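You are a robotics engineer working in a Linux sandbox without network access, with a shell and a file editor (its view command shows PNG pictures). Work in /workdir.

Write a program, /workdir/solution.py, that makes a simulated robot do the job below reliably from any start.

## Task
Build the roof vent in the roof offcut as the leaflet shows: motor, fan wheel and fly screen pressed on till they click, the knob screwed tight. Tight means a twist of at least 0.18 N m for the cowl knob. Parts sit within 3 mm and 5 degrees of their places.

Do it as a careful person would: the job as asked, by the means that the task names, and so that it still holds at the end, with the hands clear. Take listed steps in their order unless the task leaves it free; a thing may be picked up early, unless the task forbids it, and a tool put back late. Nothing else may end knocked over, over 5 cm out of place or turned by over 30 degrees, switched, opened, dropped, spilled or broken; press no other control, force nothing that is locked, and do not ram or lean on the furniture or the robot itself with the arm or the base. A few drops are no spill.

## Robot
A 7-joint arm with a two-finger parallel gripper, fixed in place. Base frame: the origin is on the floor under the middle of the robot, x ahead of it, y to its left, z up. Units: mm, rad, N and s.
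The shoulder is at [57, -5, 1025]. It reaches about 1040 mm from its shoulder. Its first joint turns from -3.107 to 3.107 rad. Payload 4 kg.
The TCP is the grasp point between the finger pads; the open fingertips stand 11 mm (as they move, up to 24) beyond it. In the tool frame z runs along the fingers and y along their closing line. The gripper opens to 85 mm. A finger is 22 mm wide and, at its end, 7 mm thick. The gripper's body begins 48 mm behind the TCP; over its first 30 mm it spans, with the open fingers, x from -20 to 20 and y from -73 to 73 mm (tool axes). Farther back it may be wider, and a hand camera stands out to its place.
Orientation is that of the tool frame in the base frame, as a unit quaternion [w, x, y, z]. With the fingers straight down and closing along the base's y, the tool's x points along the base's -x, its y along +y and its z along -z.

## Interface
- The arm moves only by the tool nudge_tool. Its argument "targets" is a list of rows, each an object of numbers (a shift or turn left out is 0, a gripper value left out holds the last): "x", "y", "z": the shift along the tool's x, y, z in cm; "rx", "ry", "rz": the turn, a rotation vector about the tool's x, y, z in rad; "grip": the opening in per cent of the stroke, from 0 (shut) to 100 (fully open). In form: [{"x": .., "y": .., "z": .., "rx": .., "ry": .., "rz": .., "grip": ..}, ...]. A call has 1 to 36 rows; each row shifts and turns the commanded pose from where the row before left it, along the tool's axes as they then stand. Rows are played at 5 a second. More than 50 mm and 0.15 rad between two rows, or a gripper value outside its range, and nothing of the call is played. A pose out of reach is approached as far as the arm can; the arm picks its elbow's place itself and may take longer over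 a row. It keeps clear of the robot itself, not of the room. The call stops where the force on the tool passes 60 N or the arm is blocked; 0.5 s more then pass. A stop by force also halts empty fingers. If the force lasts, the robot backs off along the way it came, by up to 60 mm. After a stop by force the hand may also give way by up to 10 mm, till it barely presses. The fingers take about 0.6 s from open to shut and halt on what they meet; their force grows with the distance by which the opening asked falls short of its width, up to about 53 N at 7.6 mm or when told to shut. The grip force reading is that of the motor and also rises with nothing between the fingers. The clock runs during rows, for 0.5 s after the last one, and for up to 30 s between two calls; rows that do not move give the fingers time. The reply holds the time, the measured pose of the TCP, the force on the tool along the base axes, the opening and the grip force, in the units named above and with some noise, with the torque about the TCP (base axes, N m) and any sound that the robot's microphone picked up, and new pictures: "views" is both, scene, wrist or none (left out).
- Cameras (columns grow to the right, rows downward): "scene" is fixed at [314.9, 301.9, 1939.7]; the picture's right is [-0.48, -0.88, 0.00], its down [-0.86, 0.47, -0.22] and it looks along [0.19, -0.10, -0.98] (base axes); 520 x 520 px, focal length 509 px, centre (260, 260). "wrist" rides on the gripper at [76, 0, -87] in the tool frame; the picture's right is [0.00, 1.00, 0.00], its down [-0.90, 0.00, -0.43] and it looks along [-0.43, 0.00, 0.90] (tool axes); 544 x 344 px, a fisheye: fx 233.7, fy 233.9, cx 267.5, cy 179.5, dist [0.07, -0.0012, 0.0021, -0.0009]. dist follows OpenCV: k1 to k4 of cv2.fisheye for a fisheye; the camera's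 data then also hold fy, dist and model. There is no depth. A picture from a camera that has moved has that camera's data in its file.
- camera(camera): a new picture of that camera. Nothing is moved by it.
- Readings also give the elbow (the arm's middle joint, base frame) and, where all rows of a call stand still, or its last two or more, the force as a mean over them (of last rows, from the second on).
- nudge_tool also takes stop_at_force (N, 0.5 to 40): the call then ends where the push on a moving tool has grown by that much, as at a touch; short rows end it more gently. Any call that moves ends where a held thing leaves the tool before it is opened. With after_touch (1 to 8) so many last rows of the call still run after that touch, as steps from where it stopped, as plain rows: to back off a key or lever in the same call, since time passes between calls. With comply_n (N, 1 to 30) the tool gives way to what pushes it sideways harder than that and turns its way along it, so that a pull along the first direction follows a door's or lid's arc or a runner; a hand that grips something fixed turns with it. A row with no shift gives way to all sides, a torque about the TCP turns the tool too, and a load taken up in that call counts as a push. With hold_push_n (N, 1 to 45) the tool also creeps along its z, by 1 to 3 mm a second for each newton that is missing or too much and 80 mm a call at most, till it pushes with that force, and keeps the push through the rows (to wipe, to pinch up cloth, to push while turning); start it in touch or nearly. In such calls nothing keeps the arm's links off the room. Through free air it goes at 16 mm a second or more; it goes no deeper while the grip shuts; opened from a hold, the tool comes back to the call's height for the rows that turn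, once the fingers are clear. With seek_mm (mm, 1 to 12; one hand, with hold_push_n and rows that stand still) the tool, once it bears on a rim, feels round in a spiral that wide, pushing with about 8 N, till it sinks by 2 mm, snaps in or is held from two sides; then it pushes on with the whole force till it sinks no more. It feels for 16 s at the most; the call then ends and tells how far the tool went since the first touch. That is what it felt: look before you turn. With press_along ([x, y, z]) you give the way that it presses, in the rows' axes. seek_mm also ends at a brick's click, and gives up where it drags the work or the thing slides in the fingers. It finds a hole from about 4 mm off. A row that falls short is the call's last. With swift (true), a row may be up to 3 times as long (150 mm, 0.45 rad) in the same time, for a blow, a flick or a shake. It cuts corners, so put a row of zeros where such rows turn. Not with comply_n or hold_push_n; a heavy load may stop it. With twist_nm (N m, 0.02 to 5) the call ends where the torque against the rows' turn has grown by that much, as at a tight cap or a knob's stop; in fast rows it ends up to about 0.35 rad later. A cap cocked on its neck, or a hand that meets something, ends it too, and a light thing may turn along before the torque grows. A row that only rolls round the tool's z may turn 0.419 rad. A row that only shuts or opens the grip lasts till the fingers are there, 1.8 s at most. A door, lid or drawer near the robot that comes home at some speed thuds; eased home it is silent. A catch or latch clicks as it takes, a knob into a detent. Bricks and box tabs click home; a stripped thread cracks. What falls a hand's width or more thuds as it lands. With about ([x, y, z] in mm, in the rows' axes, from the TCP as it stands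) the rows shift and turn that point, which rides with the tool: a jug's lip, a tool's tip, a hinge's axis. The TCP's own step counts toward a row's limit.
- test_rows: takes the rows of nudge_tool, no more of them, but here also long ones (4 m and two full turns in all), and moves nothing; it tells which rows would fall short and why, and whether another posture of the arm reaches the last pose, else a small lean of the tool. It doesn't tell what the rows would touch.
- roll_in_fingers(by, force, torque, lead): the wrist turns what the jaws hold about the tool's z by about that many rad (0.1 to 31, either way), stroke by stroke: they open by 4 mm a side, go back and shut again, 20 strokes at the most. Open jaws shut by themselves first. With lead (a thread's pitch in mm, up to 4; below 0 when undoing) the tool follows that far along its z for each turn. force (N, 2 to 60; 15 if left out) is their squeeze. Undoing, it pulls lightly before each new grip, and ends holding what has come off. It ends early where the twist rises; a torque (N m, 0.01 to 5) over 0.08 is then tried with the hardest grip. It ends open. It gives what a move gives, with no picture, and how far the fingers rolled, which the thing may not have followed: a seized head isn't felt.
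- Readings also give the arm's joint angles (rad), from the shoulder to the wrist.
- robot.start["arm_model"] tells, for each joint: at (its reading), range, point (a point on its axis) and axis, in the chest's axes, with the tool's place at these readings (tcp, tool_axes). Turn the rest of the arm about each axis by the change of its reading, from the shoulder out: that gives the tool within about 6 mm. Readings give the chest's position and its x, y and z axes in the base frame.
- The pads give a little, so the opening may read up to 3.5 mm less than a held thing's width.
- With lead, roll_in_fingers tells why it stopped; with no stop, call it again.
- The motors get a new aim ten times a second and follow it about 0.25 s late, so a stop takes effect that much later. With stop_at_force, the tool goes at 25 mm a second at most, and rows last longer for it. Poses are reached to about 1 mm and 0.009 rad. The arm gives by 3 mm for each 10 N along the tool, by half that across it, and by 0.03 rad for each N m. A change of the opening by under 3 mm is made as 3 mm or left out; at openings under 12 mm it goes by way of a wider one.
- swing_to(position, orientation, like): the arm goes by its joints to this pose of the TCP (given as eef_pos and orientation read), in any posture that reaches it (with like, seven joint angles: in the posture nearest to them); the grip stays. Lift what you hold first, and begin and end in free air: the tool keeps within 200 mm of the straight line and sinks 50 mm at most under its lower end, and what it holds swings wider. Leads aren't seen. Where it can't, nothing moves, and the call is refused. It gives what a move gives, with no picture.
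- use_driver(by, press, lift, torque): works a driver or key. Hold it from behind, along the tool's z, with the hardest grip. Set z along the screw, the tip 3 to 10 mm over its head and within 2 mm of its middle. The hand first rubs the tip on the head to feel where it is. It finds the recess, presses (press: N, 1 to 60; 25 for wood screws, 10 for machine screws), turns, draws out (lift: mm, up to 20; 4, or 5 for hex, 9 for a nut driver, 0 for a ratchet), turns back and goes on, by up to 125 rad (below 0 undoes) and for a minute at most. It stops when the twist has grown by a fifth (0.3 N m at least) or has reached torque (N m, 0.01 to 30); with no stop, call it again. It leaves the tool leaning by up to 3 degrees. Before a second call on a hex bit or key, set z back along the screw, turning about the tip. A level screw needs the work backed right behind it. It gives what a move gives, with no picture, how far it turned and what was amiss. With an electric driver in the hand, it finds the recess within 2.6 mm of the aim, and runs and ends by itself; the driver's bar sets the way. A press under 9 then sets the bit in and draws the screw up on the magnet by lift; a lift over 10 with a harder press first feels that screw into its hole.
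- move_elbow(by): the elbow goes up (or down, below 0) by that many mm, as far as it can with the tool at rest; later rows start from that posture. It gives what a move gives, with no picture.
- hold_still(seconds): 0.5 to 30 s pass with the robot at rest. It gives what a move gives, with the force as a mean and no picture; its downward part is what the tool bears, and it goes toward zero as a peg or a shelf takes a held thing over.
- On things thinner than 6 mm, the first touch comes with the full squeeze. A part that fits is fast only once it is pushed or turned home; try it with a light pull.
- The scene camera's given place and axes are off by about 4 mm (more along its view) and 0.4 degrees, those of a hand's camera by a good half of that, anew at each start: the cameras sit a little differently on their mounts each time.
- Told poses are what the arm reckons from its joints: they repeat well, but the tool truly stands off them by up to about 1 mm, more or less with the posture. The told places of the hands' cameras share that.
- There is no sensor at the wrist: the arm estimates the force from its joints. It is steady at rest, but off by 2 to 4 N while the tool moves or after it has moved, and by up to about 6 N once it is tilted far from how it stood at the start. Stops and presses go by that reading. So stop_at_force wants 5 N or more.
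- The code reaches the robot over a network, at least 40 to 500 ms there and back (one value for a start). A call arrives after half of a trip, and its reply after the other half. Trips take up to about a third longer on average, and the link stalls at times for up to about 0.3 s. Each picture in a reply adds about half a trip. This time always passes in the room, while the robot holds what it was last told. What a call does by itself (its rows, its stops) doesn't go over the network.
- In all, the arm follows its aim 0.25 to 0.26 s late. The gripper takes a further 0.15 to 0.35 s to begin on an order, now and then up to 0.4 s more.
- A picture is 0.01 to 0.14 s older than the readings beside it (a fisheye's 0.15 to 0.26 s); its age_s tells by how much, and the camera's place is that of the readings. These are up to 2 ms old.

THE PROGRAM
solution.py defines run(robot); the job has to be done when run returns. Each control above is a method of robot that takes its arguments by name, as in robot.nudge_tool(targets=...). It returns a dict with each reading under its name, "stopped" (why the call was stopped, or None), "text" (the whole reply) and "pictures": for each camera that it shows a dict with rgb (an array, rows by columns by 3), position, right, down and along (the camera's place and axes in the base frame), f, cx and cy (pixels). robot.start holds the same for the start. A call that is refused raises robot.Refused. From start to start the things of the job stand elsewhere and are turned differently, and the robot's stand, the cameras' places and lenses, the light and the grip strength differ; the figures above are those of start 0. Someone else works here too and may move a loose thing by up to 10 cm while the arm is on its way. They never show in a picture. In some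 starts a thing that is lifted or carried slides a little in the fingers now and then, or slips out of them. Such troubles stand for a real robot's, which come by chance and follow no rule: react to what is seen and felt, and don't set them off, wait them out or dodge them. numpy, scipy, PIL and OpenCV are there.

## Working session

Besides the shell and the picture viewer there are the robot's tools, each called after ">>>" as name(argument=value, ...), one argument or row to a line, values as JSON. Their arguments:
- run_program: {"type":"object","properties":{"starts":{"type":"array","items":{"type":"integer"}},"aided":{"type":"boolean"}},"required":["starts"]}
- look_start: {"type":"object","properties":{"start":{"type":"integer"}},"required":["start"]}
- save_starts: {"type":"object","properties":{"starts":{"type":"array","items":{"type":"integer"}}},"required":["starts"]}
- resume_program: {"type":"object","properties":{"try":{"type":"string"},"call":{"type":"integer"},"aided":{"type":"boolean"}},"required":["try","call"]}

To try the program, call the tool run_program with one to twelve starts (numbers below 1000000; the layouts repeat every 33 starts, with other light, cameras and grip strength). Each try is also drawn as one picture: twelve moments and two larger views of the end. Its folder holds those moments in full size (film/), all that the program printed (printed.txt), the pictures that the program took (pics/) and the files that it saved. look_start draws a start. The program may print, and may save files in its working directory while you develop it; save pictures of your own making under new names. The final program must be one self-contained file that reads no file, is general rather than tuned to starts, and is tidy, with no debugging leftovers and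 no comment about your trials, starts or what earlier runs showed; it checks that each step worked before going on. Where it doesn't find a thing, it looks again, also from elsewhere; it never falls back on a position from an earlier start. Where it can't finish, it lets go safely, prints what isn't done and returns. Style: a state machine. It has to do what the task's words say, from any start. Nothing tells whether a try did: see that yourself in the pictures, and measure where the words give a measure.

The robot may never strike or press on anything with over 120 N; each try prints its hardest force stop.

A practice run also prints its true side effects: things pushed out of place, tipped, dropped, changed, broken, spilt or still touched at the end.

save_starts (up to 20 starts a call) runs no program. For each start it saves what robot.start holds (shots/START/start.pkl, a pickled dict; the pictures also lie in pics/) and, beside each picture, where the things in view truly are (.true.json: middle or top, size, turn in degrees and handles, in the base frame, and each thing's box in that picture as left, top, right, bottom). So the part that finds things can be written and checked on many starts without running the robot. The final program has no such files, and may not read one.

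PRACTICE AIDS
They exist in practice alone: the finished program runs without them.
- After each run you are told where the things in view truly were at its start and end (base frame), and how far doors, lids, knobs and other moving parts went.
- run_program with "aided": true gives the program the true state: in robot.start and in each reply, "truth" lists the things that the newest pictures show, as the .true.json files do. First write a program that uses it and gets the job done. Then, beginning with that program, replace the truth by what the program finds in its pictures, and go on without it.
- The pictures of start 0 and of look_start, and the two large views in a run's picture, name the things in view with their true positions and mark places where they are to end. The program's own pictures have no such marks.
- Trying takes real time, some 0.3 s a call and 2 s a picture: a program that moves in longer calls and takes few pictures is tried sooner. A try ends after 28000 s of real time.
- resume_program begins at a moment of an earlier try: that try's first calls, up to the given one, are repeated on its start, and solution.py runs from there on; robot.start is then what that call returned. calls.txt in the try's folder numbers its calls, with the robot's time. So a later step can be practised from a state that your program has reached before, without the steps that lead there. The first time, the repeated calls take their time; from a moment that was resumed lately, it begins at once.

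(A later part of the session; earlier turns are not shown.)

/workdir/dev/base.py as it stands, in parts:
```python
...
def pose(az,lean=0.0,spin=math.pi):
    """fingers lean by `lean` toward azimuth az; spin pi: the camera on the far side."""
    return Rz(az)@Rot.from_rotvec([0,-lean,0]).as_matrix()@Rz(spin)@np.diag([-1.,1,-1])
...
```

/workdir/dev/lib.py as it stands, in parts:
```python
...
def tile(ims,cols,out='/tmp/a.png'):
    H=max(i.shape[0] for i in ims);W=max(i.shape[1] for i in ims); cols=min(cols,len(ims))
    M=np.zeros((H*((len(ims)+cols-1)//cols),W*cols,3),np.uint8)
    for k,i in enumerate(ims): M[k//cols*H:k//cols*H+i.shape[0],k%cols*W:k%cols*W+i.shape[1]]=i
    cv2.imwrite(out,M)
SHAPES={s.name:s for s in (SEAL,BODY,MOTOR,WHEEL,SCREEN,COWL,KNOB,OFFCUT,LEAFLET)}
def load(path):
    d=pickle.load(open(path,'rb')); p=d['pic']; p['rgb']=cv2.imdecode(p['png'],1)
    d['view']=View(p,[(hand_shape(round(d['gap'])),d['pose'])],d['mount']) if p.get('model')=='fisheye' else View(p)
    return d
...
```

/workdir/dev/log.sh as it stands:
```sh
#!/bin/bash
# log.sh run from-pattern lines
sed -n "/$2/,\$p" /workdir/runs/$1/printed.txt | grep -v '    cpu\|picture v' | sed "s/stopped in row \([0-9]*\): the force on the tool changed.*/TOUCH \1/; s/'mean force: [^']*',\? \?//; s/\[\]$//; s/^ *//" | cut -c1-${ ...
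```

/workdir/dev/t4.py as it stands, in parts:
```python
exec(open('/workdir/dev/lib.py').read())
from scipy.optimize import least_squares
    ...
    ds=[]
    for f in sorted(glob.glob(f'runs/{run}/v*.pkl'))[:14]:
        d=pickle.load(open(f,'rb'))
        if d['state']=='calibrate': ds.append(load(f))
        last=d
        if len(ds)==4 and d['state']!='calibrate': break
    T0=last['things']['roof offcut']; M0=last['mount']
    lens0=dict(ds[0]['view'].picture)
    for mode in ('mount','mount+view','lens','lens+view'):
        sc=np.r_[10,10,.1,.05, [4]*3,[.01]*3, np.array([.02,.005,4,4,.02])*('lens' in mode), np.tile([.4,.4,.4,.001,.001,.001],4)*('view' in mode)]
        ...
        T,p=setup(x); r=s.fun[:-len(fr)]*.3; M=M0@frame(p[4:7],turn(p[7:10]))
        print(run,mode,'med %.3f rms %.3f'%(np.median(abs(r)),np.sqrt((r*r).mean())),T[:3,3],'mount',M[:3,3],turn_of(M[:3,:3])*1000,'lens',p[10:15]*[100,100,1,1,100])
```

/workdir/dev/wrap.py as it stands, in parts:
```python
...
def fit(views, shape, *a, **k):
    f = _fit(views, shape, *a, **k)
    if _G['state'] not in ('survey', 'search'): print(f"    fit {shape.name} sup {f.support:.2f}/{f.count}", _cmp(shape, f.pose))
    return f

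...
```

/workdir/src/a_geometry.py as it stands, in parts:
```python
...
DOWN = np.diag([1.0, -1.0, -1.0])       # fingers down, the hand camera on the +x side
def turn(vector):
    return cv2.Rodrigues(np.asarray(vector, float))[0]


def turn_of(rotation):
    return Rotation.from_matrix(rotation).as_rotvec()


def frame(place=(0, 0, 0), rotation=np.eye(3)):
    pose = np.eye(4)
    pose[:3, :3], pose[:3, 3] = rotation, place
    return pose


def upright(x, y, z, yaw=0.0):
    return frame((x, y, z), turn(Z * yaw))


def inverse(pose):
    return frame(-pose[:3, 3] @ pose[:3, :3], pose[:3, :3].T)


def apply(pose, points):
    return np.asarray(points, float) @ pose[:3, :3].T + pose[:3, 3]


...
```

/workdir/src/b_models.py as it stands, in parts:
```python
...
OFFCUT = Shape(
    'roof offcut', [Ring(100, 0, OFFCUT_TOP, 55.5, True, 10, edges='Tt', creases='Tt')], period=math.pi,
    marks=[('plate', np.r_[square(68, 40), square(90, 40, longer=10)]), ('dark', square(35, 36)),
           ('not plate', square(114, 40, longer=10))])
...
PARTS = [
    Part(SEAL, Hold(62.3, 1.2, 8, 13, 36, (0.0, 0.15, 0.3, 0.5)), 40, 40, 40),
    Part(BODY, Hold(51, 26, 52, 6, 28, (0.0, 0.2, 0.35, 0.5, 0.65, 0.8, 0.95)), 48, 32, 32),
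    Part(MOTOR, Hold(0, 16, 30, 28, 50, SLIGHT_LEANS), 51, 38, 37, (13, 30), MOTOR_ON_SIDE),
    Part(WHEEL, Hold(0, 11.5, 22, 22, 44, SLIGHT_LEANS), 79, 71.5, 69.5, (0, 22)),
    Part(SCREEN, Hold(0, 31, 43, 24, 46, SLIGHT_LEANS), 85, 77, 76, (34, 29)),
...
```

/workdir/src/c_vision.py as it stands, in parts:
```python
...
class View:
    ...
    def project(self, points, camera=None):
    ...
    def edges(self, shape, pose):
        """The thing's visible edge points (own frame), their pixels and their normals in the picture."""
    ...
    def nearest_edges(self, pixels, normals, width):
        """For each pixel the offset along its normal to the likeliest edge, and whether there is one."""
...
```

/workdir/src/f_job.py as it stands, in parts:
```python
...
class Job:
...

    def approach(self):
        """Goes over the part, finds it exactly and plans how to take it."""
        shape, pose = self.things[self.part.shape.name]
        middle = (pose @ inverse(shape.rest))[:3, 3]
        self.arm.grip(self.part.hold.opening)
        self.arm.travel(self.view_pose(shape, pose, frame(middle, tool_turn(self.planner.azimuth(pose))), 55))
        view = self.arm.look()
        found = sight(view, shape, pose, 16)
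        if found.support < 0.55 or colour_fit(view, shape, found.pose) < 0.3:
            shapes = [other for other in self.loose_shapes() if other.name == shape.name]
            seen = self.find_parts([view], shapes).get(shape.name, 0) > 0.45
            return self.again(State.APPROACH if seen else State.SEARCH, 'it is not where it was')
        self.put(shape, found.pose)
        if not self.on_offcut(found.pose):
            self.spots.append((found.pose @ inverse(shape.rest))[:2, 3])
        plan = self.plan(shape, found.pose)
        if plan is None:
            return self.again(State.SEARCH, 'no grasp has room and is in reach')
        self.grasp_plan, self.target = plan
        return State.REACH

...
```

View /tmp/a.png

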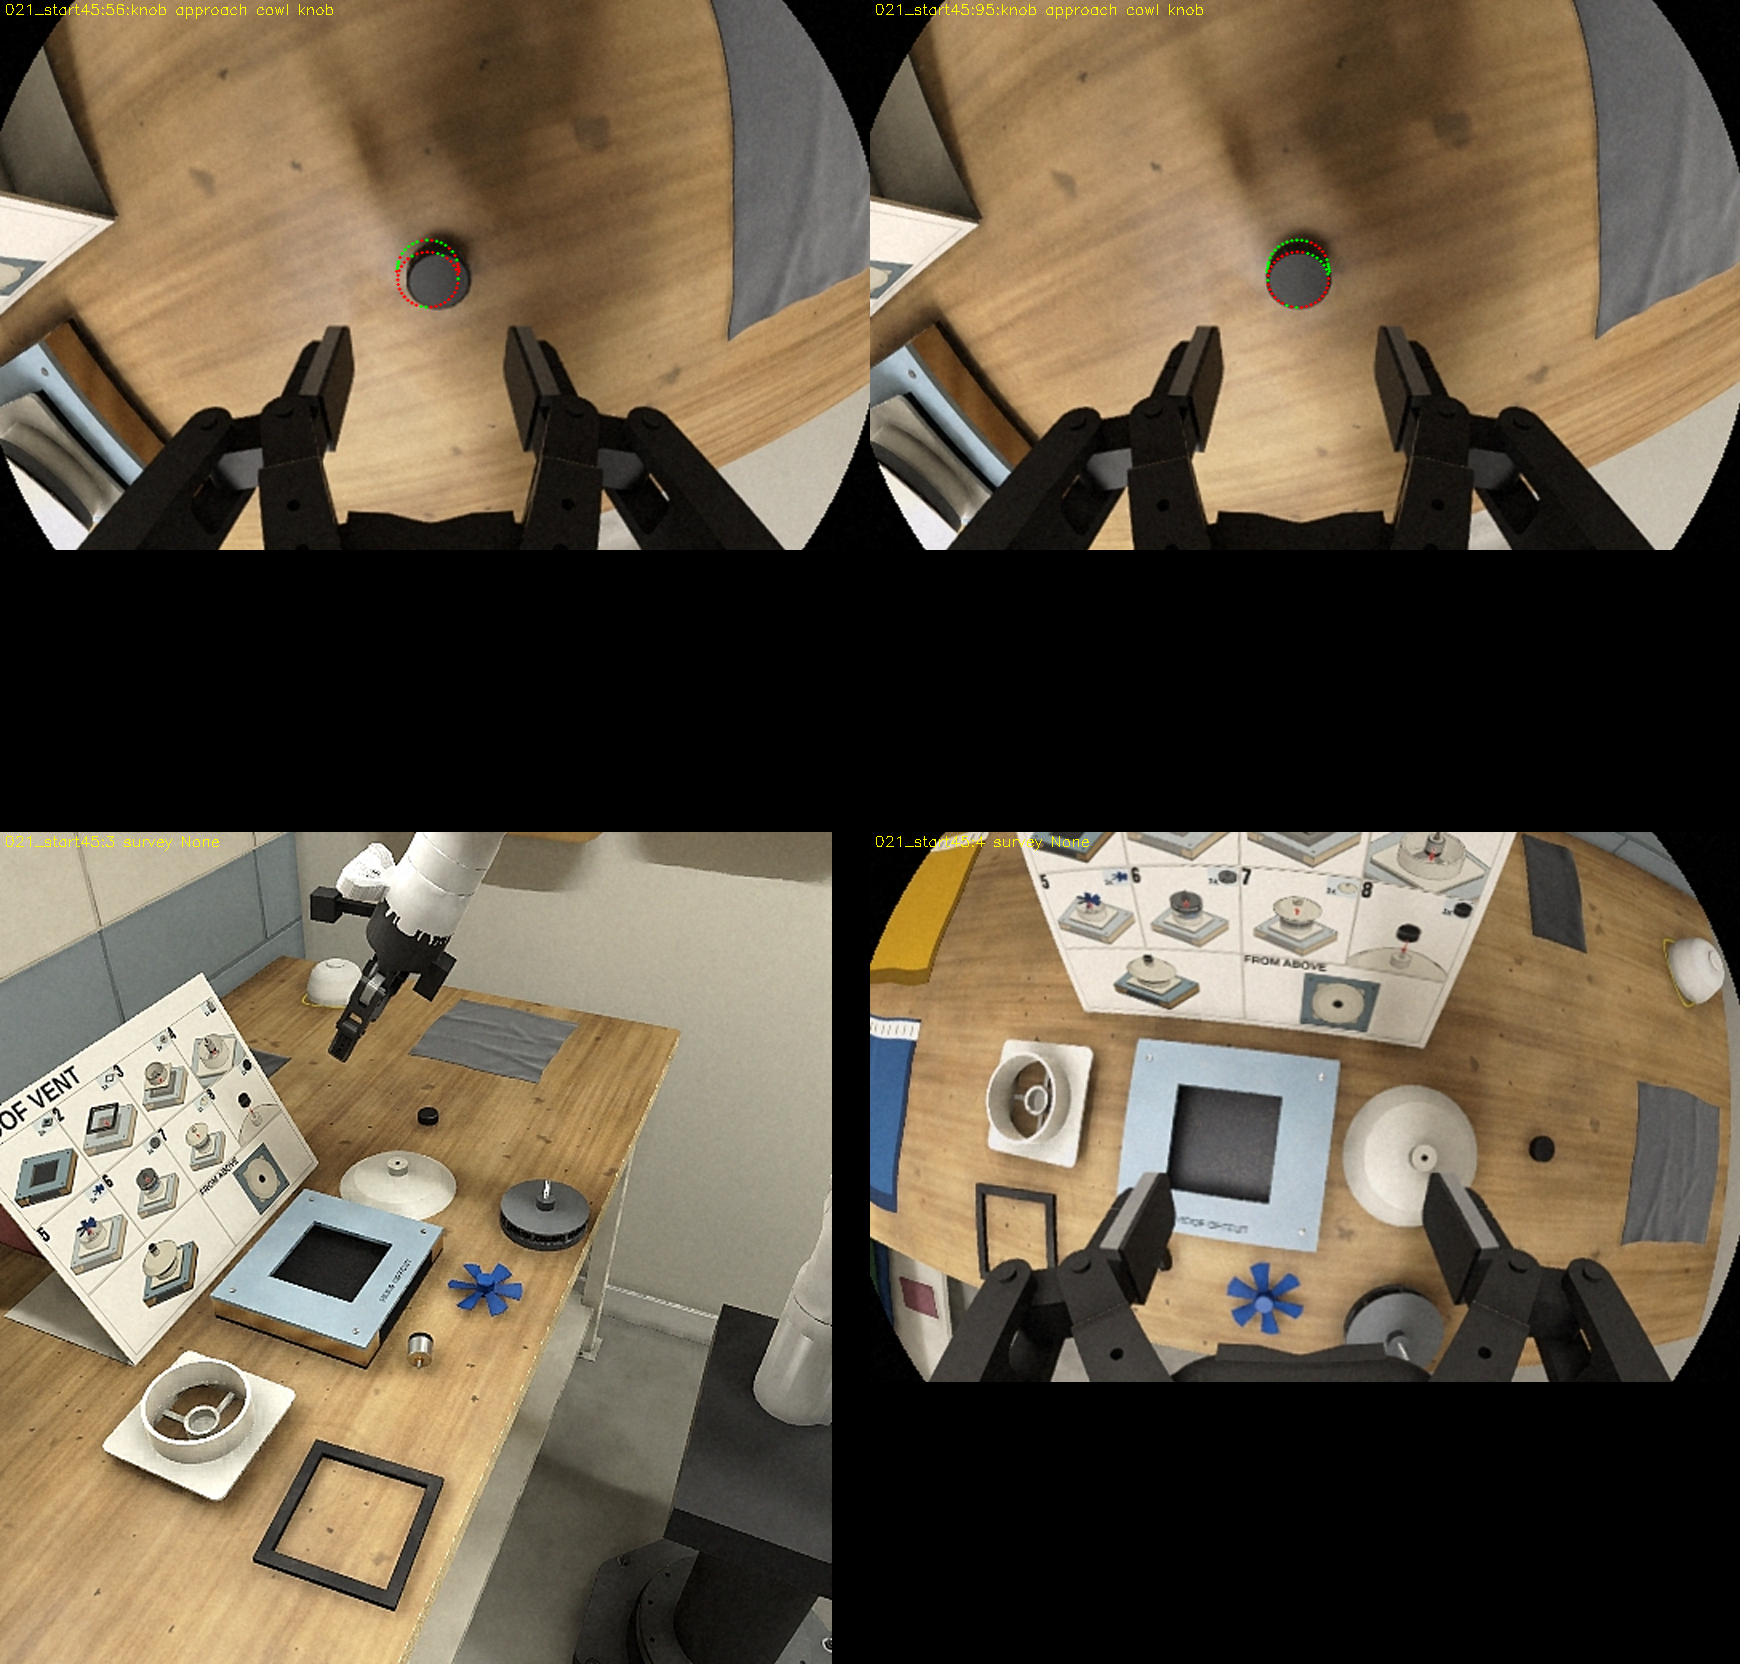

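```bash
cd /workdir; cat > dev/t5.py <<'EOF'
exec(open('/workdir/dev/lib.py').read())
for run in sys.argv[1:]:
    T0=None
    for f in sorted(glob.glob(f'runs/{run}/v*.pkl')):
        d=pickle.load(open(f,'rb'))
        if T0 is None and d['state']=='approach': T0=d['things']['roof offcut']; M0=d['mount']; break
    print(run,'offcut',T0[:3,3],'mount',M0[:3,3],turn_of(M0[:3,:3])*1000)
    n=0
    for f in sorted(glob.glob(f'runs/{run}/v*.pkl')):
        d=pickle.load(open(f,'rb'))
        if d['state'] not in ('calibrate','align','inspect'): continue
        d=load(f); v=d['view']; v.camera=v.told@M0
        order=[p.shape.name for p in PARTS]
        if d['part']:
            for k in order[:order.index(d['part'])]: v.cover.append((SHAPES[k],d['things'][k]))
            v.cover.append((SHAPES[d['part']],d['pose']@d['held'] if d['held'] is not None else d['things'][d['part']]))
        a=fit([v],OFFCUT,T0,(1,1,0,0,0,.006),widths=(4,3,2,1.5))
        piv=T0@frame(Z*40)
        b=fit([v],OFFCUT,T0,(2,2,2,.01,.01,.01),piv,widths=(6,4,3,2,1.5))
        da=inverse(piv)@a.pose@frame(Z*40); db=inverse(piv)@b.pose@frame(Z*40)
        q=Rotation.from_matrix(d['pose'][:3,:3]@DOWN).as_rotvec()
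        print(f[-8:-4],d['state'][:5],(d['part'] or '')[-6:].ljust(6),'tool',q.round(1),'3dof %.2f/%d'%(a.support,a.count),da[:2,3].round(1),'6dof %.2f'%b.support,db[:3,3].round(1),(turn_of(db[:3,:3])*1000).round(0))
        n+=1
        if n>26: break
EOF
python3 dev/t5.py 021_start15 021_start2
```

```text
021_start15 offcut [714.64 151.32 849.96] mount [ 0.37  0.18 -4.85] [-1.56  4.92  0.81]
v003 calib        tool [ 0.1 -0.  -1.5] 3dof 0.90/108 [0.2 0.2] 6dof 0.97 [0.4 0.1 1.5] [4. 0. 1.]
v004 calib        tool [ 0.  -0.  -0.3] 3dof 1.00/99 [-0.1 -0.3] 6dof 1.00 [-0.1 -0.4 -0.3] [2. 3. 0.]
v005 calib        tool [-0.  -0.1  0.8] 3dof 1.00/108 [0.1 0.2] 6dof 1.00 [0.3 0.3 1. ] [ 3.  1. -1.]
v006 calib        tool [-0. -0.  2.] 3dof 1.00/102 [-0.1 -0. ] 6dof 1.00 [-0.  -0.1 -0.4] [ 3.  1. -1.]
v011 align e seal tool [0.  0.  1.6] 3dof 0.78/46 [2.2 0.1] 6dof 0.77 [-0.9  0.8 -2.9] [ 1. -1.  0.]
v012 align e seal tool [0.  0.  1.6] 3dof 0.48/46 [-0.1  0.4] 6dof 0.78 [-0.9  0.9 -2.4] [ 2. -1. -0.]
v013 inspe e seal tool [-0.   0.   0.2] 3dof 0.72/47 [0.6 0.3] 6dof 0.92 [ 0.5 -0.3  1.3] [-0.  2.  1.]
v018 align e seal tool [ 0.  -0.1  0. ] 3dof 0.79/47 [0.5 1.5] 6dof 0.60 [ 0.1 -0.6  0.8] [ 5. -4.  2.]
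v019 align e seal tool [ 0.  -0.2 -0. ] 3dof 0.83/47 [0.3 1.4] 6dof 0.50 [ 0.4 -1.2 -0.9] [ 6. -5.  3.]
v020 inspe e seal tool [-0.  -0.   0.2] 3dof 0.95/60 [ 0.3 -0. ] 6dof 1.00 [ 0.3 -0.4  1.1] [5. 2. 0.]
v025 align e seal tool [ 0.  -0.2 -0. ] 3dof 0.83/47 [0.4 1.5] 6dof 0.62 [ 0.2 -0.7  0.5] [ 7. -3.  2.]
v026 align e seal tool [ 0.  -0.2  0. ] 3dof 0.83/47 [0.2 1.2] 6dof 0.62 [-0.  -0.3  0.7] [ 3. -1.  2.]
v027 inspe e seal tool [0.  0.  0.2] 3dof 0.81/63 [ 0.5 -0.5] 6dof 1.00 [ 0.3 -1.   1.2] [8. 4. 1.]
v032 align e seal tool [-0.  -0.2 -0. ] 3dof 0.81/47 [0.2 1.1] 6dof 0.73 [ 1.  -1.9 -2.9] [-1. -0.  0.]
v033 align e seal tool [ 0.  -0.2 -0. ] 3dof 0.85/47 [0.6 1.9] 6dof 1.00 [0.  0.1 2.1] [-3.  0. -1.]
v034 inspe e seal tool [0.  0.  0.2] 3dof 0.82/51 [ 0.3 -0.1] 6dof 1.00 [ 0.1 -0.6  1.4] [4. 1. 0.]
v039 align e seal tool [ 0.  -0.1  0. ] 3dof 0.70/47 [0.4 0.8] 6dof 0.52 [ 0.8 -1.3 -1.8] [ 4. -5.  1.]
v040 align e seal tool [-0.  -0.2  0. ] 3dof 0.83/47 [0.4 1.6] 6dof 1.00 [-0.1  0.   1.9] [-4.  1. -1.]
v041 inspe e seal tool [0.  0.  0.2] 3dof 0.68/62 [ 0.6 -0.5] 6dof 1.00 [ 0.5 -1.   1.4] [4. 2. 0.]
v046 align e seal tool [-0.  -0.1  0. ] 3dof 0.81/47 [0.6 1.5] 6dof 0.47 [ 0.8 -1.5 -1.3] [ 5. -6.  2.]
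v047 align e seal tool [ 0.  -0.1 -0. ] 3dof 0.49/47 [ 0.6 -0.9] 6dof 0.69 [ 1.2 -1.7 -2.2] [-1. -1.  1.]
v048 inspe e seal tool [-0.  -0.   0.2] 3dof 0.98/49 [0.3 0.3] 6dof 1.00 [ 0.1 -0.1  1.2] [ 4.  2. -0.]
v053 align e seal tool [-0.  -0.2  0. ] 3dof 0.83/47 [0.1 0.8] 6dof 0.62 [ 0.8 -1.6 -2.8] [ 2. -4.  2.]
v054 align e seal tool [ 0.  -0.2  0. ] 3dof 0.83/47 [0.4 1.4] 6dof 0.67 [ 1.2 -1.7 -2.8] [-0. -2.  0.]
v055 inspe e seal tool [0.  0.  0.2] 3dof 0.79/62 [ 0.4 -0. ] 6dof 1.00 [ 0.3 -0.6  1.4] [6. 3. 1.]
v060 align t body tool [ 0.3 -0.6  0.7] 3dof 0.85/27 [0.8 0.3] 6dof 0.96 [-0.2 -0.2  1.3] [-1. -3. -0.]
v061 align t body tool [ 0.3 -0.6  0.7] 3dof 0.89/28 [1.2 0.3] 6dof 1.00 [-0.1 -0.3  1.6] [-1. -3. -1.]
021_start2 offcut [666.14 149.69 851.66] mount [ 0.03 -0.96 -3.07] [-3.46 -0.15 -0.08]
v003 calib        tool [ 0.  -0.  -1.5] 3dof 0.89/108 [0.1 0. ] 6dof 0.89 [ 0.1 -0.   0.1] [ 1. -0.  1.]
v004 calib        tool [ 0.   0.  -0.3] 3dof 1.00/102 [-0.  0.] 6dof 1.00 [-0.1  0.   0.1] [ 0. -4.  1.]
v005 calib        tool [0.  0.  0.8] 3dof 1.00/111 [ 0.  -0.1] 6dof 1.00 [-0.1 -0.1 -0.2] [ 1. -2. -0.]
v006 calib        tool [-0.  0.  2.] 3dof 1.00/101 [-0.1  0. ] 6dof 1.00 [-0.1  0.1  0.1] [-1. -2. -0.]
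v011 align e seal tool [ 0. -0.  0.] 3dof 0.92/49 [-0.4  0. ] 6dof 0.57 [-0.4  0.3 -0.4] [-4. -4.  0.]
v012 align e seal tool [-0. -0.  0.] 3dof 0.98/46 [-0.2 -0.6] 6dof 1.00 [-0.3 -0.5  0.6] [ 4. -3.  1.]
v013 inspe e seal tool [0.  0.  0.2] 3dof 1.00/53 [-0.1 -0.3] 6dof 1.00 [-0.1 -1.9  0.4] [19.  0.  3.]
v018 align t body tool [-0.2 -0.6 -0.5] 3dof 1.00/30 [0.6 0.1] 6dof 1.00 [0.1 0.3 0.7] [ 1. -1.  1.]
v019 align t body tool [-0.2 -0.6 -0.5] 3dof 1.00/31 [0.4 0. ] 6dof 1.00 [-0.1  0.2  0.6] [ 0. -1.  1.]
v020 inspe t body tool [0.  0.  0.2] 3dof 1.00/46 [ 0.  -0.1] 6dof 1.00 [ 0.  -0.1  0. ] [-0. -0.  1.]
v030 align  motor tool [0.  0.  0.3] 3dof 1.00/44 [ 0.2 -0.2] 6dof 1.00 [ 0.2 -0.2  0.3] [-1. -2.  0.]
v031 align  motor tool [0.  0.  0.3] 3dof 1.00/36 [ 0.2 -0.4] 6dof 1.00 [ 0.2 -0.3  0.1] [-1. -1.  1.]
v032 inspe  motor tool [0.  0.  0.2] 3dof 1.00/46 [ 0.3 -0.2] 6dof 1.00 [ 0.2 -0.2  0.2] [-1. -3.  0.]
v037 align  wheel tool [0.  0.  0.3] 3dof 1.00/40 [ 0.1 -0.2] 6dof 1.00 [ 0.  -0.1  0.1] [-1. -3.  0.]
v038 align  wheel tool [0.  0.  0.3] 3dof 1.00/38 [ 0.1 -0.3] 6dof 1.00 [ 0.1 -0.3  0.1] [-1. -3. -0.]
v039 inspe  wheel tool [0.  0.  0.2] 3dof 1.00/46 [ 0.2 -0.2] 6dof 1.00 [ 0.2 -0.2 -0. ] [ 0. -4.  0.]
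v047 align screen tool [ 0.  -0.   0.3] 3dof 1.00/37 [ 0.3 -0.1] 6dof 1.00 [ 0.2 -0.1  0.3] [-1. -2.  1.]
v048 align screen tool [ 0.  -0.   0.3] 3dof 1.00/39 [ 0.2 -0.3] 6dof 1.00 [ 0.1 -0.4  0.3] [-1. -1.  0.]
v049 inspe screen tool [0.  0.  0.2] 3dof 1.00/46 [ 0.1 -0.3] 6dof 1.00 [ 0.1 -0.2  0.4] [-1. -3. -0.]
v054 align t cowl tool [0.  0.  0.1] 3dof 0.59/37 [0.1 0. ] 6dof 0.58 [0.1 0.  0.7] [-0. -1.  0.]
v055 align t cowl tool [ 0.  -0.   0.1] 3dof 1.00/23 [ 0.3 -0.1] 6dof 1.00 [ 0.2 -0.1  0.5] [-0. -1.  0.]
v056 inspe t cowl tool [-0.  -0.   0.2] 3dof 1.00/36 [ 0.1 -0.2] 6dof 1.00 [-0.  -0.2  0.4] [-2. -2. -0.]
v061 align l knob tool [-0.   0.   0.4] 3dof 1.00/35 [ 0.2 -0.1] 6dof 1.00 [ 0.2 -0.   0.2] [-2. -2. -0.]
v062 align l knob tool [-0.   0.   0.4] 3dof 1.00/35 [ 0.4 -0.1] 6dof 1.00 [ 0.3 -0.2  0.6] [-1. -2.  0.]
v063 inspe l knob tool [ 0.  -0.   0.2] 3dof 0.97/38 [0.3 0.1] 6dof 0.97 [0.3 0.2 0.1] [-0. -2.  1.]
```

```bash
cd /workdir; cat > dev/t6.py <<'EOF'
exec(open('/workdir/dev/lib.py').read())
from scipy.optimize import least_squares
order=[p.shape.name for p in PARTS]
for run in sys.argv[1:]:
    ds=[]; T0=None; seen=set()
    for f in sorted(glob.glob(f'runs/{run}/v*.pkl')):
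        d=pickle.load(open(f,'rb'))
        if T0 is None and d['state']=='approach': T0=d['things']['roof offcut']; M0=d['mount']
        if d['state']=='calibrate' or (d['state']=='inspect' and d['part'] not in seen and d['part'] in order[1:5]):
            seen.add(d['part']); d=load(f); v=d['view']; ds.append(d)
            if d['part']:
                for k in order[:order.index(d['part'])+1]: v.cover.append((SHAPES[k],d['things'][k]))
    lens0=dict(ds[0]['view'].picture); n=len(ds)
    print(run,lens0['f'],lens0['fy'],lens0['dist'],lens0['rgb'].shape,lens0.get('age_s'))
    for mode in ('mount','mount+view','lens','lens+view'):
        sc=np.r_[10,10,.1,.05, [4]*3,[.01]*3, np.array([.02,.005,4,4,.02])*('lens' in mode), np.tile([.4,.4,.4,.001,.001,.001],n)*('view' in mode)]
        fr=np.flatnonzero(sc)
        def setup(x):
            p=np.zeros(len(sc)); p[fr]=x*sc[fr]
            for k,d in enumerate(ds):
                v=d['view']; q=p[15+6*k:21+6*k]
                v.camera=v.told@M0@frame(p[4:7],turn(p[7:10]))@frame(q[:3],turn(q[3:]))
                v.picture.update(f=lens0['f']*(1+p[10]),fy=lens0['fy']*(1+p[10]+p[11]),cx=lens0['cx']+p[12],cy=lens0['cy']+p[13],dist=np.array(lens0['dist'])+[p[14],0,0,0])
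            return T0@upright(*p[:4]),p
        x=np.zeros(len(fr))
        for w in (4,3,2,2):
            T,p=setup(x); obs=[]
            for d in ds:
                v=d['view']; pts,px,nn=v.edges(OFFCUT,T); o,ok=v.nearest_edges(px,nn,w); obs.append((pts[ok],(px+nn*o[:,None])[ok],nn[ok]))
            def res(x):
                T,p=setup(x)
                return np.r_[np.concatenate([((d['view'].project(apply(T,a))-b)*c).sum(1) for d,(a,b,c) in zip(ds,obs)])/0.3,x]
            s=least_squares(res,x,loss='cauchy',f_scale=1.5,max_nfev=10); x=s.x
        T,p=setup(x); r=s.fun[:-len(fr)]*.3; M=M0@frame(p[4:7],turn(p[7:10]))
        print('  ',mode,'med %.3f rms %.3f'%(np.median(abs(r)),np.sqrt((r*r).mean())),T[:3,3],'mount',M[:3,3],turn_of(M[:3,:3])*1000,'lens',p[10:15]*[100,100,1,1,100])
        if mode=='lens+view': print('      view z',p[17::6])
EOF
python3 dev/t6.py 021_start15 021_start2 021_start26 021_start50
```

```text
021_start15 233.7 233.9 [ 0.07 -0.    0.   -0.  ] (344, 544, 3) 0.22
   mount med 0.239 rms 0.439 [714.92 151.39 850.04] mount [-0.64 -0.58 -4.19] [-3.49 10.34 -7.35] lens [0. 0. 0. 0. 0.]
   mount+view med 0.087 rms 0.184 [714.99 151.08 849.96] mount [-0.64  0.13 -3.74] [ -0.14  11.66 -12.42] lens [0. 0. 0. 0. 0.]
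   lens med 0.205 rms 0.342 [714.8  151.41 850.01] mount [ -0.22   0.69 -10.01] [-15.59   0.72  -2.49] lens [ 2.35 -0.04 -1.74  3.89  0.24]
   lens+view med 0.084 rms 0.169 [715.12 151.01 849.96] mount [-1.15  0.2  -7.14] [ -8.18   9.61 -15.97] lens [ 1.32  0.05 -1.11  1.96 -0.09]
      view z [ 0.21 -1.02 -0.07 -0.78  0.35  0.25  0.01 -0.07]
021_start2 233.7 233.9 [ 0.07 -0.    0.   -0.  ] (344, 544, 3) 0.171
   mount med 0.157 rms 0.279 [666.2  149.61 851.66] mount [-2.24 -1.07 -2.98] [ -4.2   12.65 -29.51] lens [0. 0. 0. 0. 0.]
   mount+view med 0.125 rms 0.262 [666.05 149.65 851.66] mount [ 0.07 -1.3  -2.94] [-5.22 -0.73 -0.04] lens [0. 0. 0. 0. 0.]
   lens med 0.149 rms 0.259 [666.2  149.59 851.66] mount [-2.55 -0.35 -3.9 ] [ -5.95  10.18 -32.64] lens [ 0.16 -0.09 -1.03  1.11  0.94]
   lens+view med 0.096 rms 0.222 [666.11 149.53 851.66] mount [-0.46  1.49 -4.5 ] [-14.05  -4.27  -1.85] lens [ 0.33 -0.35 -1.51  4.71  1.32]
      view z [-0.04  0.05 -0.24  0.26 -0.08  0.12 -0.17  0.09]
021_start26 233.7 233.9 [ 0.07 -0.    0.   -0.  ] (344, 544, 3) 0.18
   mount med 0.114 rms 0.326 [399.3  399.58 849.36] mount [-1.62 -0.29 -3.76] [  0.06   8.68 -12.62] lens [0. 0. 0. 0. 0.]
   mount+view med 0.083 rms 0.295 [399.37 399.73 849.36] mount [-0.23 -0.34 -3.76] [ 0.29  1.62 -1.52] lens [0. 0. 0. 0. 0.]
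   lens med 0.112 rms 0.314 [399.31 399.58 849.36] mount [-2.08  0.14 -4.71] [ -0.95   1.89 -13.8 ] lens [ 0.32 -0.07 -2.11  0.61  0.37]
   lens+view med 0.083 rms 0.276 [399.4  399.81 849.36] mount [-0.58  1.38 -5.34] [-6.95 -0.8  -2.83] lens [ 0.46 -0.19 -0.95  3.34  0.71]
      view z [-0.33  0.37  0.02 -0.02 -0.04 -0.02 -0.01  0.04]
021_start50 233.7 233.9 [ 0.07 -0.    0.   -0.  ] (344, 544, 3) 0.244
   mount med 0.159 rms 0.332 [566.33 299.72 852.86] mount [-1.1   0.22  4.67] [ -1.34  11.86 -23.08] lens [0. 0. 0. 0. 0.]
   mount+view med 0.077 rms 0.323 [565.95 299.46 852.87] mount [0.52 0.75 4.88] [-0.88  2.06 -1.03] lens [0. 0. 0. 0. 0.]
   lens med 0.156 rms 0.325 [566.33 299.73 852.86] mount [-0.85  0.24  4.07] [ -3.85  11.21 -20.63] lens [ 0.28  0.07  0.17  0.58 -0.2 ]
   lens+view med 0.073 rms 0.314 [565.98 299.42 852.87] mount [0.19 1.28 4.4 ] [-6.23 -0.63 -1.98] lens [ 0.15 -0.04 -1.05  1.75  0.08]
      view z [ 0.17  0.37 -0.12 -0.53 -0.11 -0.09  0.1   0.09]
```

```bash
cd /workdir; dev/log.sh 021_start15 '== calibrate' 50 220; python3 - <<'EOF'
import pickle,numpy as np
for n in range(3,14):
    d=pickle.load(open(f'/workdir/runs/021_start15/v{n:03d}.pkl','rb')); p=d['pic']
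    T=d['pose']; print(n,d['state'],p['age_s'],((np.array(p['position'])-T[:3,3])@T[:3,:3]).round(2),(np.array(p['along'])@T[:3,:3]).round(4))
EOF
```

```text
== calibrate  t14 call 6
[7] t30 nudge 29  p[710.8, 155.7, 1018.0] F[-1.5, 0.4, 1.1] gap 85.2 q[0.3, 0.9, 0.2, 0.5, -0.1, 1.7, -1.7]  
fit roof offcut sup 0.96/108 c[716.8 153.3 867.1] yaw -0.0 tilt 0.0 | true [715.0, 150.0, 870.0] yaw -90.0 tilt 0 err [ 1.8  3.3 -2.9]
[9] t33 nudge 14  p[716.9, 153.1, 977.4] F[0.1, 0.6, 1.6] gap 85.2 q[0.2, 1.0, 0.0, 0.5, -0.0, 1.6, -0.5]  
[11] t37 nudge 13  p[717.3, 153.5, 1017.5] F[-0.4, -1.3, 1.0] gap 85.2 q[0.2, 0.9, -0.1, 0.5, 0.1, 1.6, 0.6]  
[13] t40 nudge 14  p[716.9, 153.4, 976.9] F[0.4, 0.2, 0.3] gap 85.2 q[0.2, 1.0, -0.3, 0.5, 0.2, 1.6, 1.7]  
fit roof offcut sup 0.94/417 c[714.7 151.3 869. ] yaw 0.0 tilt 0.0 | true [715.0, 150.0, 870.0] yaw -90.0 tilt 0 err [-0.3  1.3 -1. ]
[15] t45 nudge 19  p[636.8, 150.9, 937.2] F[-2.5, -1.6, 2.6] gap 85.2 q[0.3, 0.8, -0.0, 1.1, 0.0, 1.3, -0.0]  
[16] t47 nudge 1 g0  p[636.8, 151.0, 937.3] F[-2.4, -1.5, 2.7] gap 0.0 q[0.3, 0.8, -0.0, 1.1, 0.0, 1.3, -0.0]  
[17] t48 nudge 3  p[636.8, 151.1, 921.9] F[-0.6, 1.1, 2.9] gap 0.0 q[0.3, 0.8, -0.0, 1.1, 0.0, 1.3, -0.0]  
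[18] t51 nudge 9 {'stop_at_force': 6.0} p[636.7, 151.0, 913.8] F[-1.4, 0.5, 2.8] gap 0.0 q[0.3, 0.8, -0.0, 1.1, 0.0, 1.3, -0.0] TOUCH 8
[19] t51 nudge 1  p[636.7, 151.0, 913.8] F[-2.7, 0.1, 6.6] gap 0.0 q[0.3, 0.8, -0.0, 1.1, 0.0, 1.2, -0.0]  
[20] t52 nudge 1  p[636.4, 151.2, 915.2] F[0.1, 1.6, 2.0] gap 0.0 q[0.3, 0.8, -0.0, 1.1, 0.0, 1.3, -0.0]  
[21] t53 nudge 3  p[636.2, 151.1, 940.9] F[-0.2, -1.3, 1.0] gap 0.0 q[0.3, 0.8, -0.0, 1.1, 0.0, 1.3, -0.0]  
fit roof offcut sup 0.94/417 c[714.6 151.3 870. ] yaw 0.0 tilt 0.0 | true [715.0, 150.0, 870.0] yaw -90.0 tilt 0 err [-0.4  1.3 -0. ]
mount [ 0.37  0.18 -4.85] [-1.56  4.92  0.81] level 849.9596331541335
== next_part  t53 call 21
== approach square seal t53 call 21
[22] t55 nudge 1 g36  p[636.2, 151.1, 940.4] F[-0.3, -1.3, 1.0] gap 36.0 q[0.3, 0.8, -0.0, 1.1, 0.0, 1.3, -0.0]  
[23] t59 nudge 16  p[550.3, 448.2, 936.8] F[-1.1, -0.6, 3.0] gap 36.0 q[0.7, 1.0, -0.1, 0.6, 0.1, 1.5, -0.0]  
fit square seal sup 0.83/93 c[557.1 446.4 853.7] yaw 51.3 tilt 0.0 | true [557.0, 445.0, 854.0] yaw -39.0 tilt 0 err [ 0.1  1.4 -0.3]
plan pick [508. 485. 875.] lean 0.00 span 680 q[ 0.8  1.   0.   0.8 -0.   1.4  0.1]
plan put [652. 151. 915.] lean 0.00 span 643 q[ 0.3  0.8  0.   1.  -0.   1.3  1.3]
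== reach square seal t59 call 24
[25] t61 nudge 6  p[508.1, 485.7, 891.2] F[0.5, -0.7, 1.7] gap 36.0 q[0.8, 1.0, -0.1, 0.8, 0.1, 1.4, 0.0]  
fit square seal sup 0.74/82 c[556.9 446.1 853.7] yaw 51.3 tilt 0.0 | true [557.0, 445.0, 854.0] yaw -39.0 tilt 0 err [-0.1  1.1 -0.3]
[27] t62 nudge 2  p[508.5, 485.1, 888.5] F[-0.9, -0.9, 1.7] gap 36.0 q[0.8, 1.0, -0.1, 0.8, 0.1, 1.4, 0.0]  
[28] t64 nudge 3 {'stop_at_force': 9} p[507.5, 484.6, 875.7] F[0.3, 1.1, 0.2] gap 36.0 q[0.8, 1.0, -0.1, 0.8, 0.1, 1.4, 0.0]  
fit square seal sup 0.62/76 c[556.9 446.1 853.7] yaw 51.5 tilt 0.0 | true [557.0, 445.0, 854.0] yaw -39.0 tilt 0 err [-0.1  1.1 -0.3]
== grasp square seal t64 call 29
[30] t65 nudge 2  p[508.7, 485.1, 875.7] F[0.1, 0.3, 0.9] gap 36.0 q[0.8, 1.0, -0.1, 0.8, 0.1, 1.4, 0.0]  
[31] t66 nudge 2  p[508.7, 485.1, 875.7] F[0.1, 0.2, 0.9] gap 36.0 q[0.8, 1.0, -0.1, 0.8, 0.1, 1.4, 0.0]  
[32] t67 nudge 1 g0  p[508.7, 485.1, 875.7] F[0.1, 0.2, 0.9] gap 13.2 q[0.8, 1.0, -0.1, 0.8, 0.1, 1.4, 0.0]  
[33] t68 nudge 4  p[508.3, 484.9, 895.1] F[0.6, 1.0, 1.7] gap 13.2 q[0.8, 1.0, -0.1, 0.8, 0.1, 1.4, 0.0]  
fit square seal sup 0.76/63 c[556.8 445.7 873.1] yaw 51.6 tilt 0.0 | true [557.0, 445.0, 874.0] yaw -39.0 tilt 0 err [-0.2  0.7 -0.9]
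fit square seal sup 1.00/63 c[556.8 446.  874.1] yaw 51.5 tilt 0.4 | true [557.0, 445.0, 874.0] yaw -39.0 tilt 0 err [-0.2  1.   0.1]
fit square seal sup 1.00/62 c[556.8 446.1 874.4] yaw 51.5 tilt 0.2 | true [557.0, 445.0, 874.0] yaw -39.0 tilt 0 err [-0.2  1.1  0.4]
== carry square seal t68 call 34
[35] t73 nudge 18  p[651.2, 151.2, 925.3] F[-0.2, -1.3, 1.7] gap 12.8 q[0.1, 0.8, -0.3, 1.0, 0.2, 1.3, 1.2]  
== align square seal t73 call 35
fit square seal sup 0.81/64 c[713.  150.9 903.9] yaw 89.9 tilt 0.1 | true [713.0, 150.0, 903.0] yaw 0.0 tilt 1 err [0.  0.9 0.9]
fit square seal sup 0.83/64 c[713.  150.8 903. ] yaw 90.0 tilt 0.7 | true [713.0, 150.0, 903.0] yaw 0.0 tilt 1 err [-0.   0.8 -0. ]
fit square seal sup 0.81/64 c[713.  150.8 903. ] yaw 90.0 tilt 0.7 | true [713.0, 150.0, 903.0] yaw 0.0 tilt 1 err [-0.   0.8 -0. ]
fit roof offcut sup 0.71/52 c[716.3 151.5 870. ] yaw 0.1 tilt 0.0 | true [715.0, 150.0, 870.0] yaw -90.0 tilt 0 err [ 1.3  1.5 -0. ]
[37] t75 nudge 3  p[654.4, 151.9, 921.1] F[0.0, 0.3, 1.9] gap 12.8 q[0.1, 0.9, -0.3, 1.0, 0.2, 1.3, 1.2]  
fit square seal sup 0.78/63 c[716.5 151.6 899.7] yaw 89.9 tilt 0.1 | true [716.0, 151.0, 899.0] yaw 0.0 tilt 1 err [0.5 0.6 0.7]
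fit square seal sup 0.86/64 c[716.2 151.5 898.4] yaw 89.9 tilt 1.4 | true [716.0, 151.0, 899.0] yaw 0.0 tilt 1 err [ 0.2  0.5 -0.6]
fit square seal sup 0.86/64 c[716.2 151.5 898.5] yaw 89.9 tilt 1.4 | true [716.0, 151.0, 899.0] yaw 0.0 tilt 1 err [ 0.2  0.5 -0.5]
fit roof offcut sup 0.76/45 c[717.5 151.7 870. ] yaw 0.0 tilt 0.0 | true [715.0, 150.0, 870.0] yaw -90.0 tilt 0 err [ 2.5  1.7 -0. ]
[39] t76 nudge 2  p[655.6, 151.8, 917.4] F[-1.0, -2.5, 1.5] gap 12.8 q[0.1, 0.9, -0.3, 1.0, 0.2, 1.3, 1.2]  
3 calibrate 0.22 [ 7.569e+01 -1.000e-02 -8.730e+01] [-0.4314  0.0012  0.9021]
4 calibrate 0.237 [ 75.22   0.46 -87.24] [-0.43   -0.0018  0.9029]
5 calibrate 0.232 [ 75.73  -0.32 -87.02] [-4.304e-01  2.000e-04  9.027e-01]
6 calibrate 0.216 [ 75.82  -0.48 -87.15] [-0.4291  0.0011  0.9034]
7 approach 0.228 [ 75.55  -0.28 -87.03] [-0.43   -0.0012  0.9028]
8 reach 0.211 [ 75.43  -0.21 -87.1 ] [-0.4301 -0.0013  0.9028]
9 reach 0.232 [ 7.553e+01  7.000e-02 -8.710e+01] [-4.300e-01  2.000e-04  9.028e-01]
10 grasp 0.21 [ 75.36  -0.27 -87.2 ] [-0.4291 -0.      0.9033]
11 align 0.224 [ 75.63  -0.63 -86.92] [-0.4292  0.0018  0.9031]
12 align 0.236 [ 75.63  -0.33 -87.32] [-0.4291  0.0012  0.9033]
13 inspect 0.215 [ 7.537e+01  2.000e-02 -8.727e+01] [-0.4297  0.      0.9029]
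```

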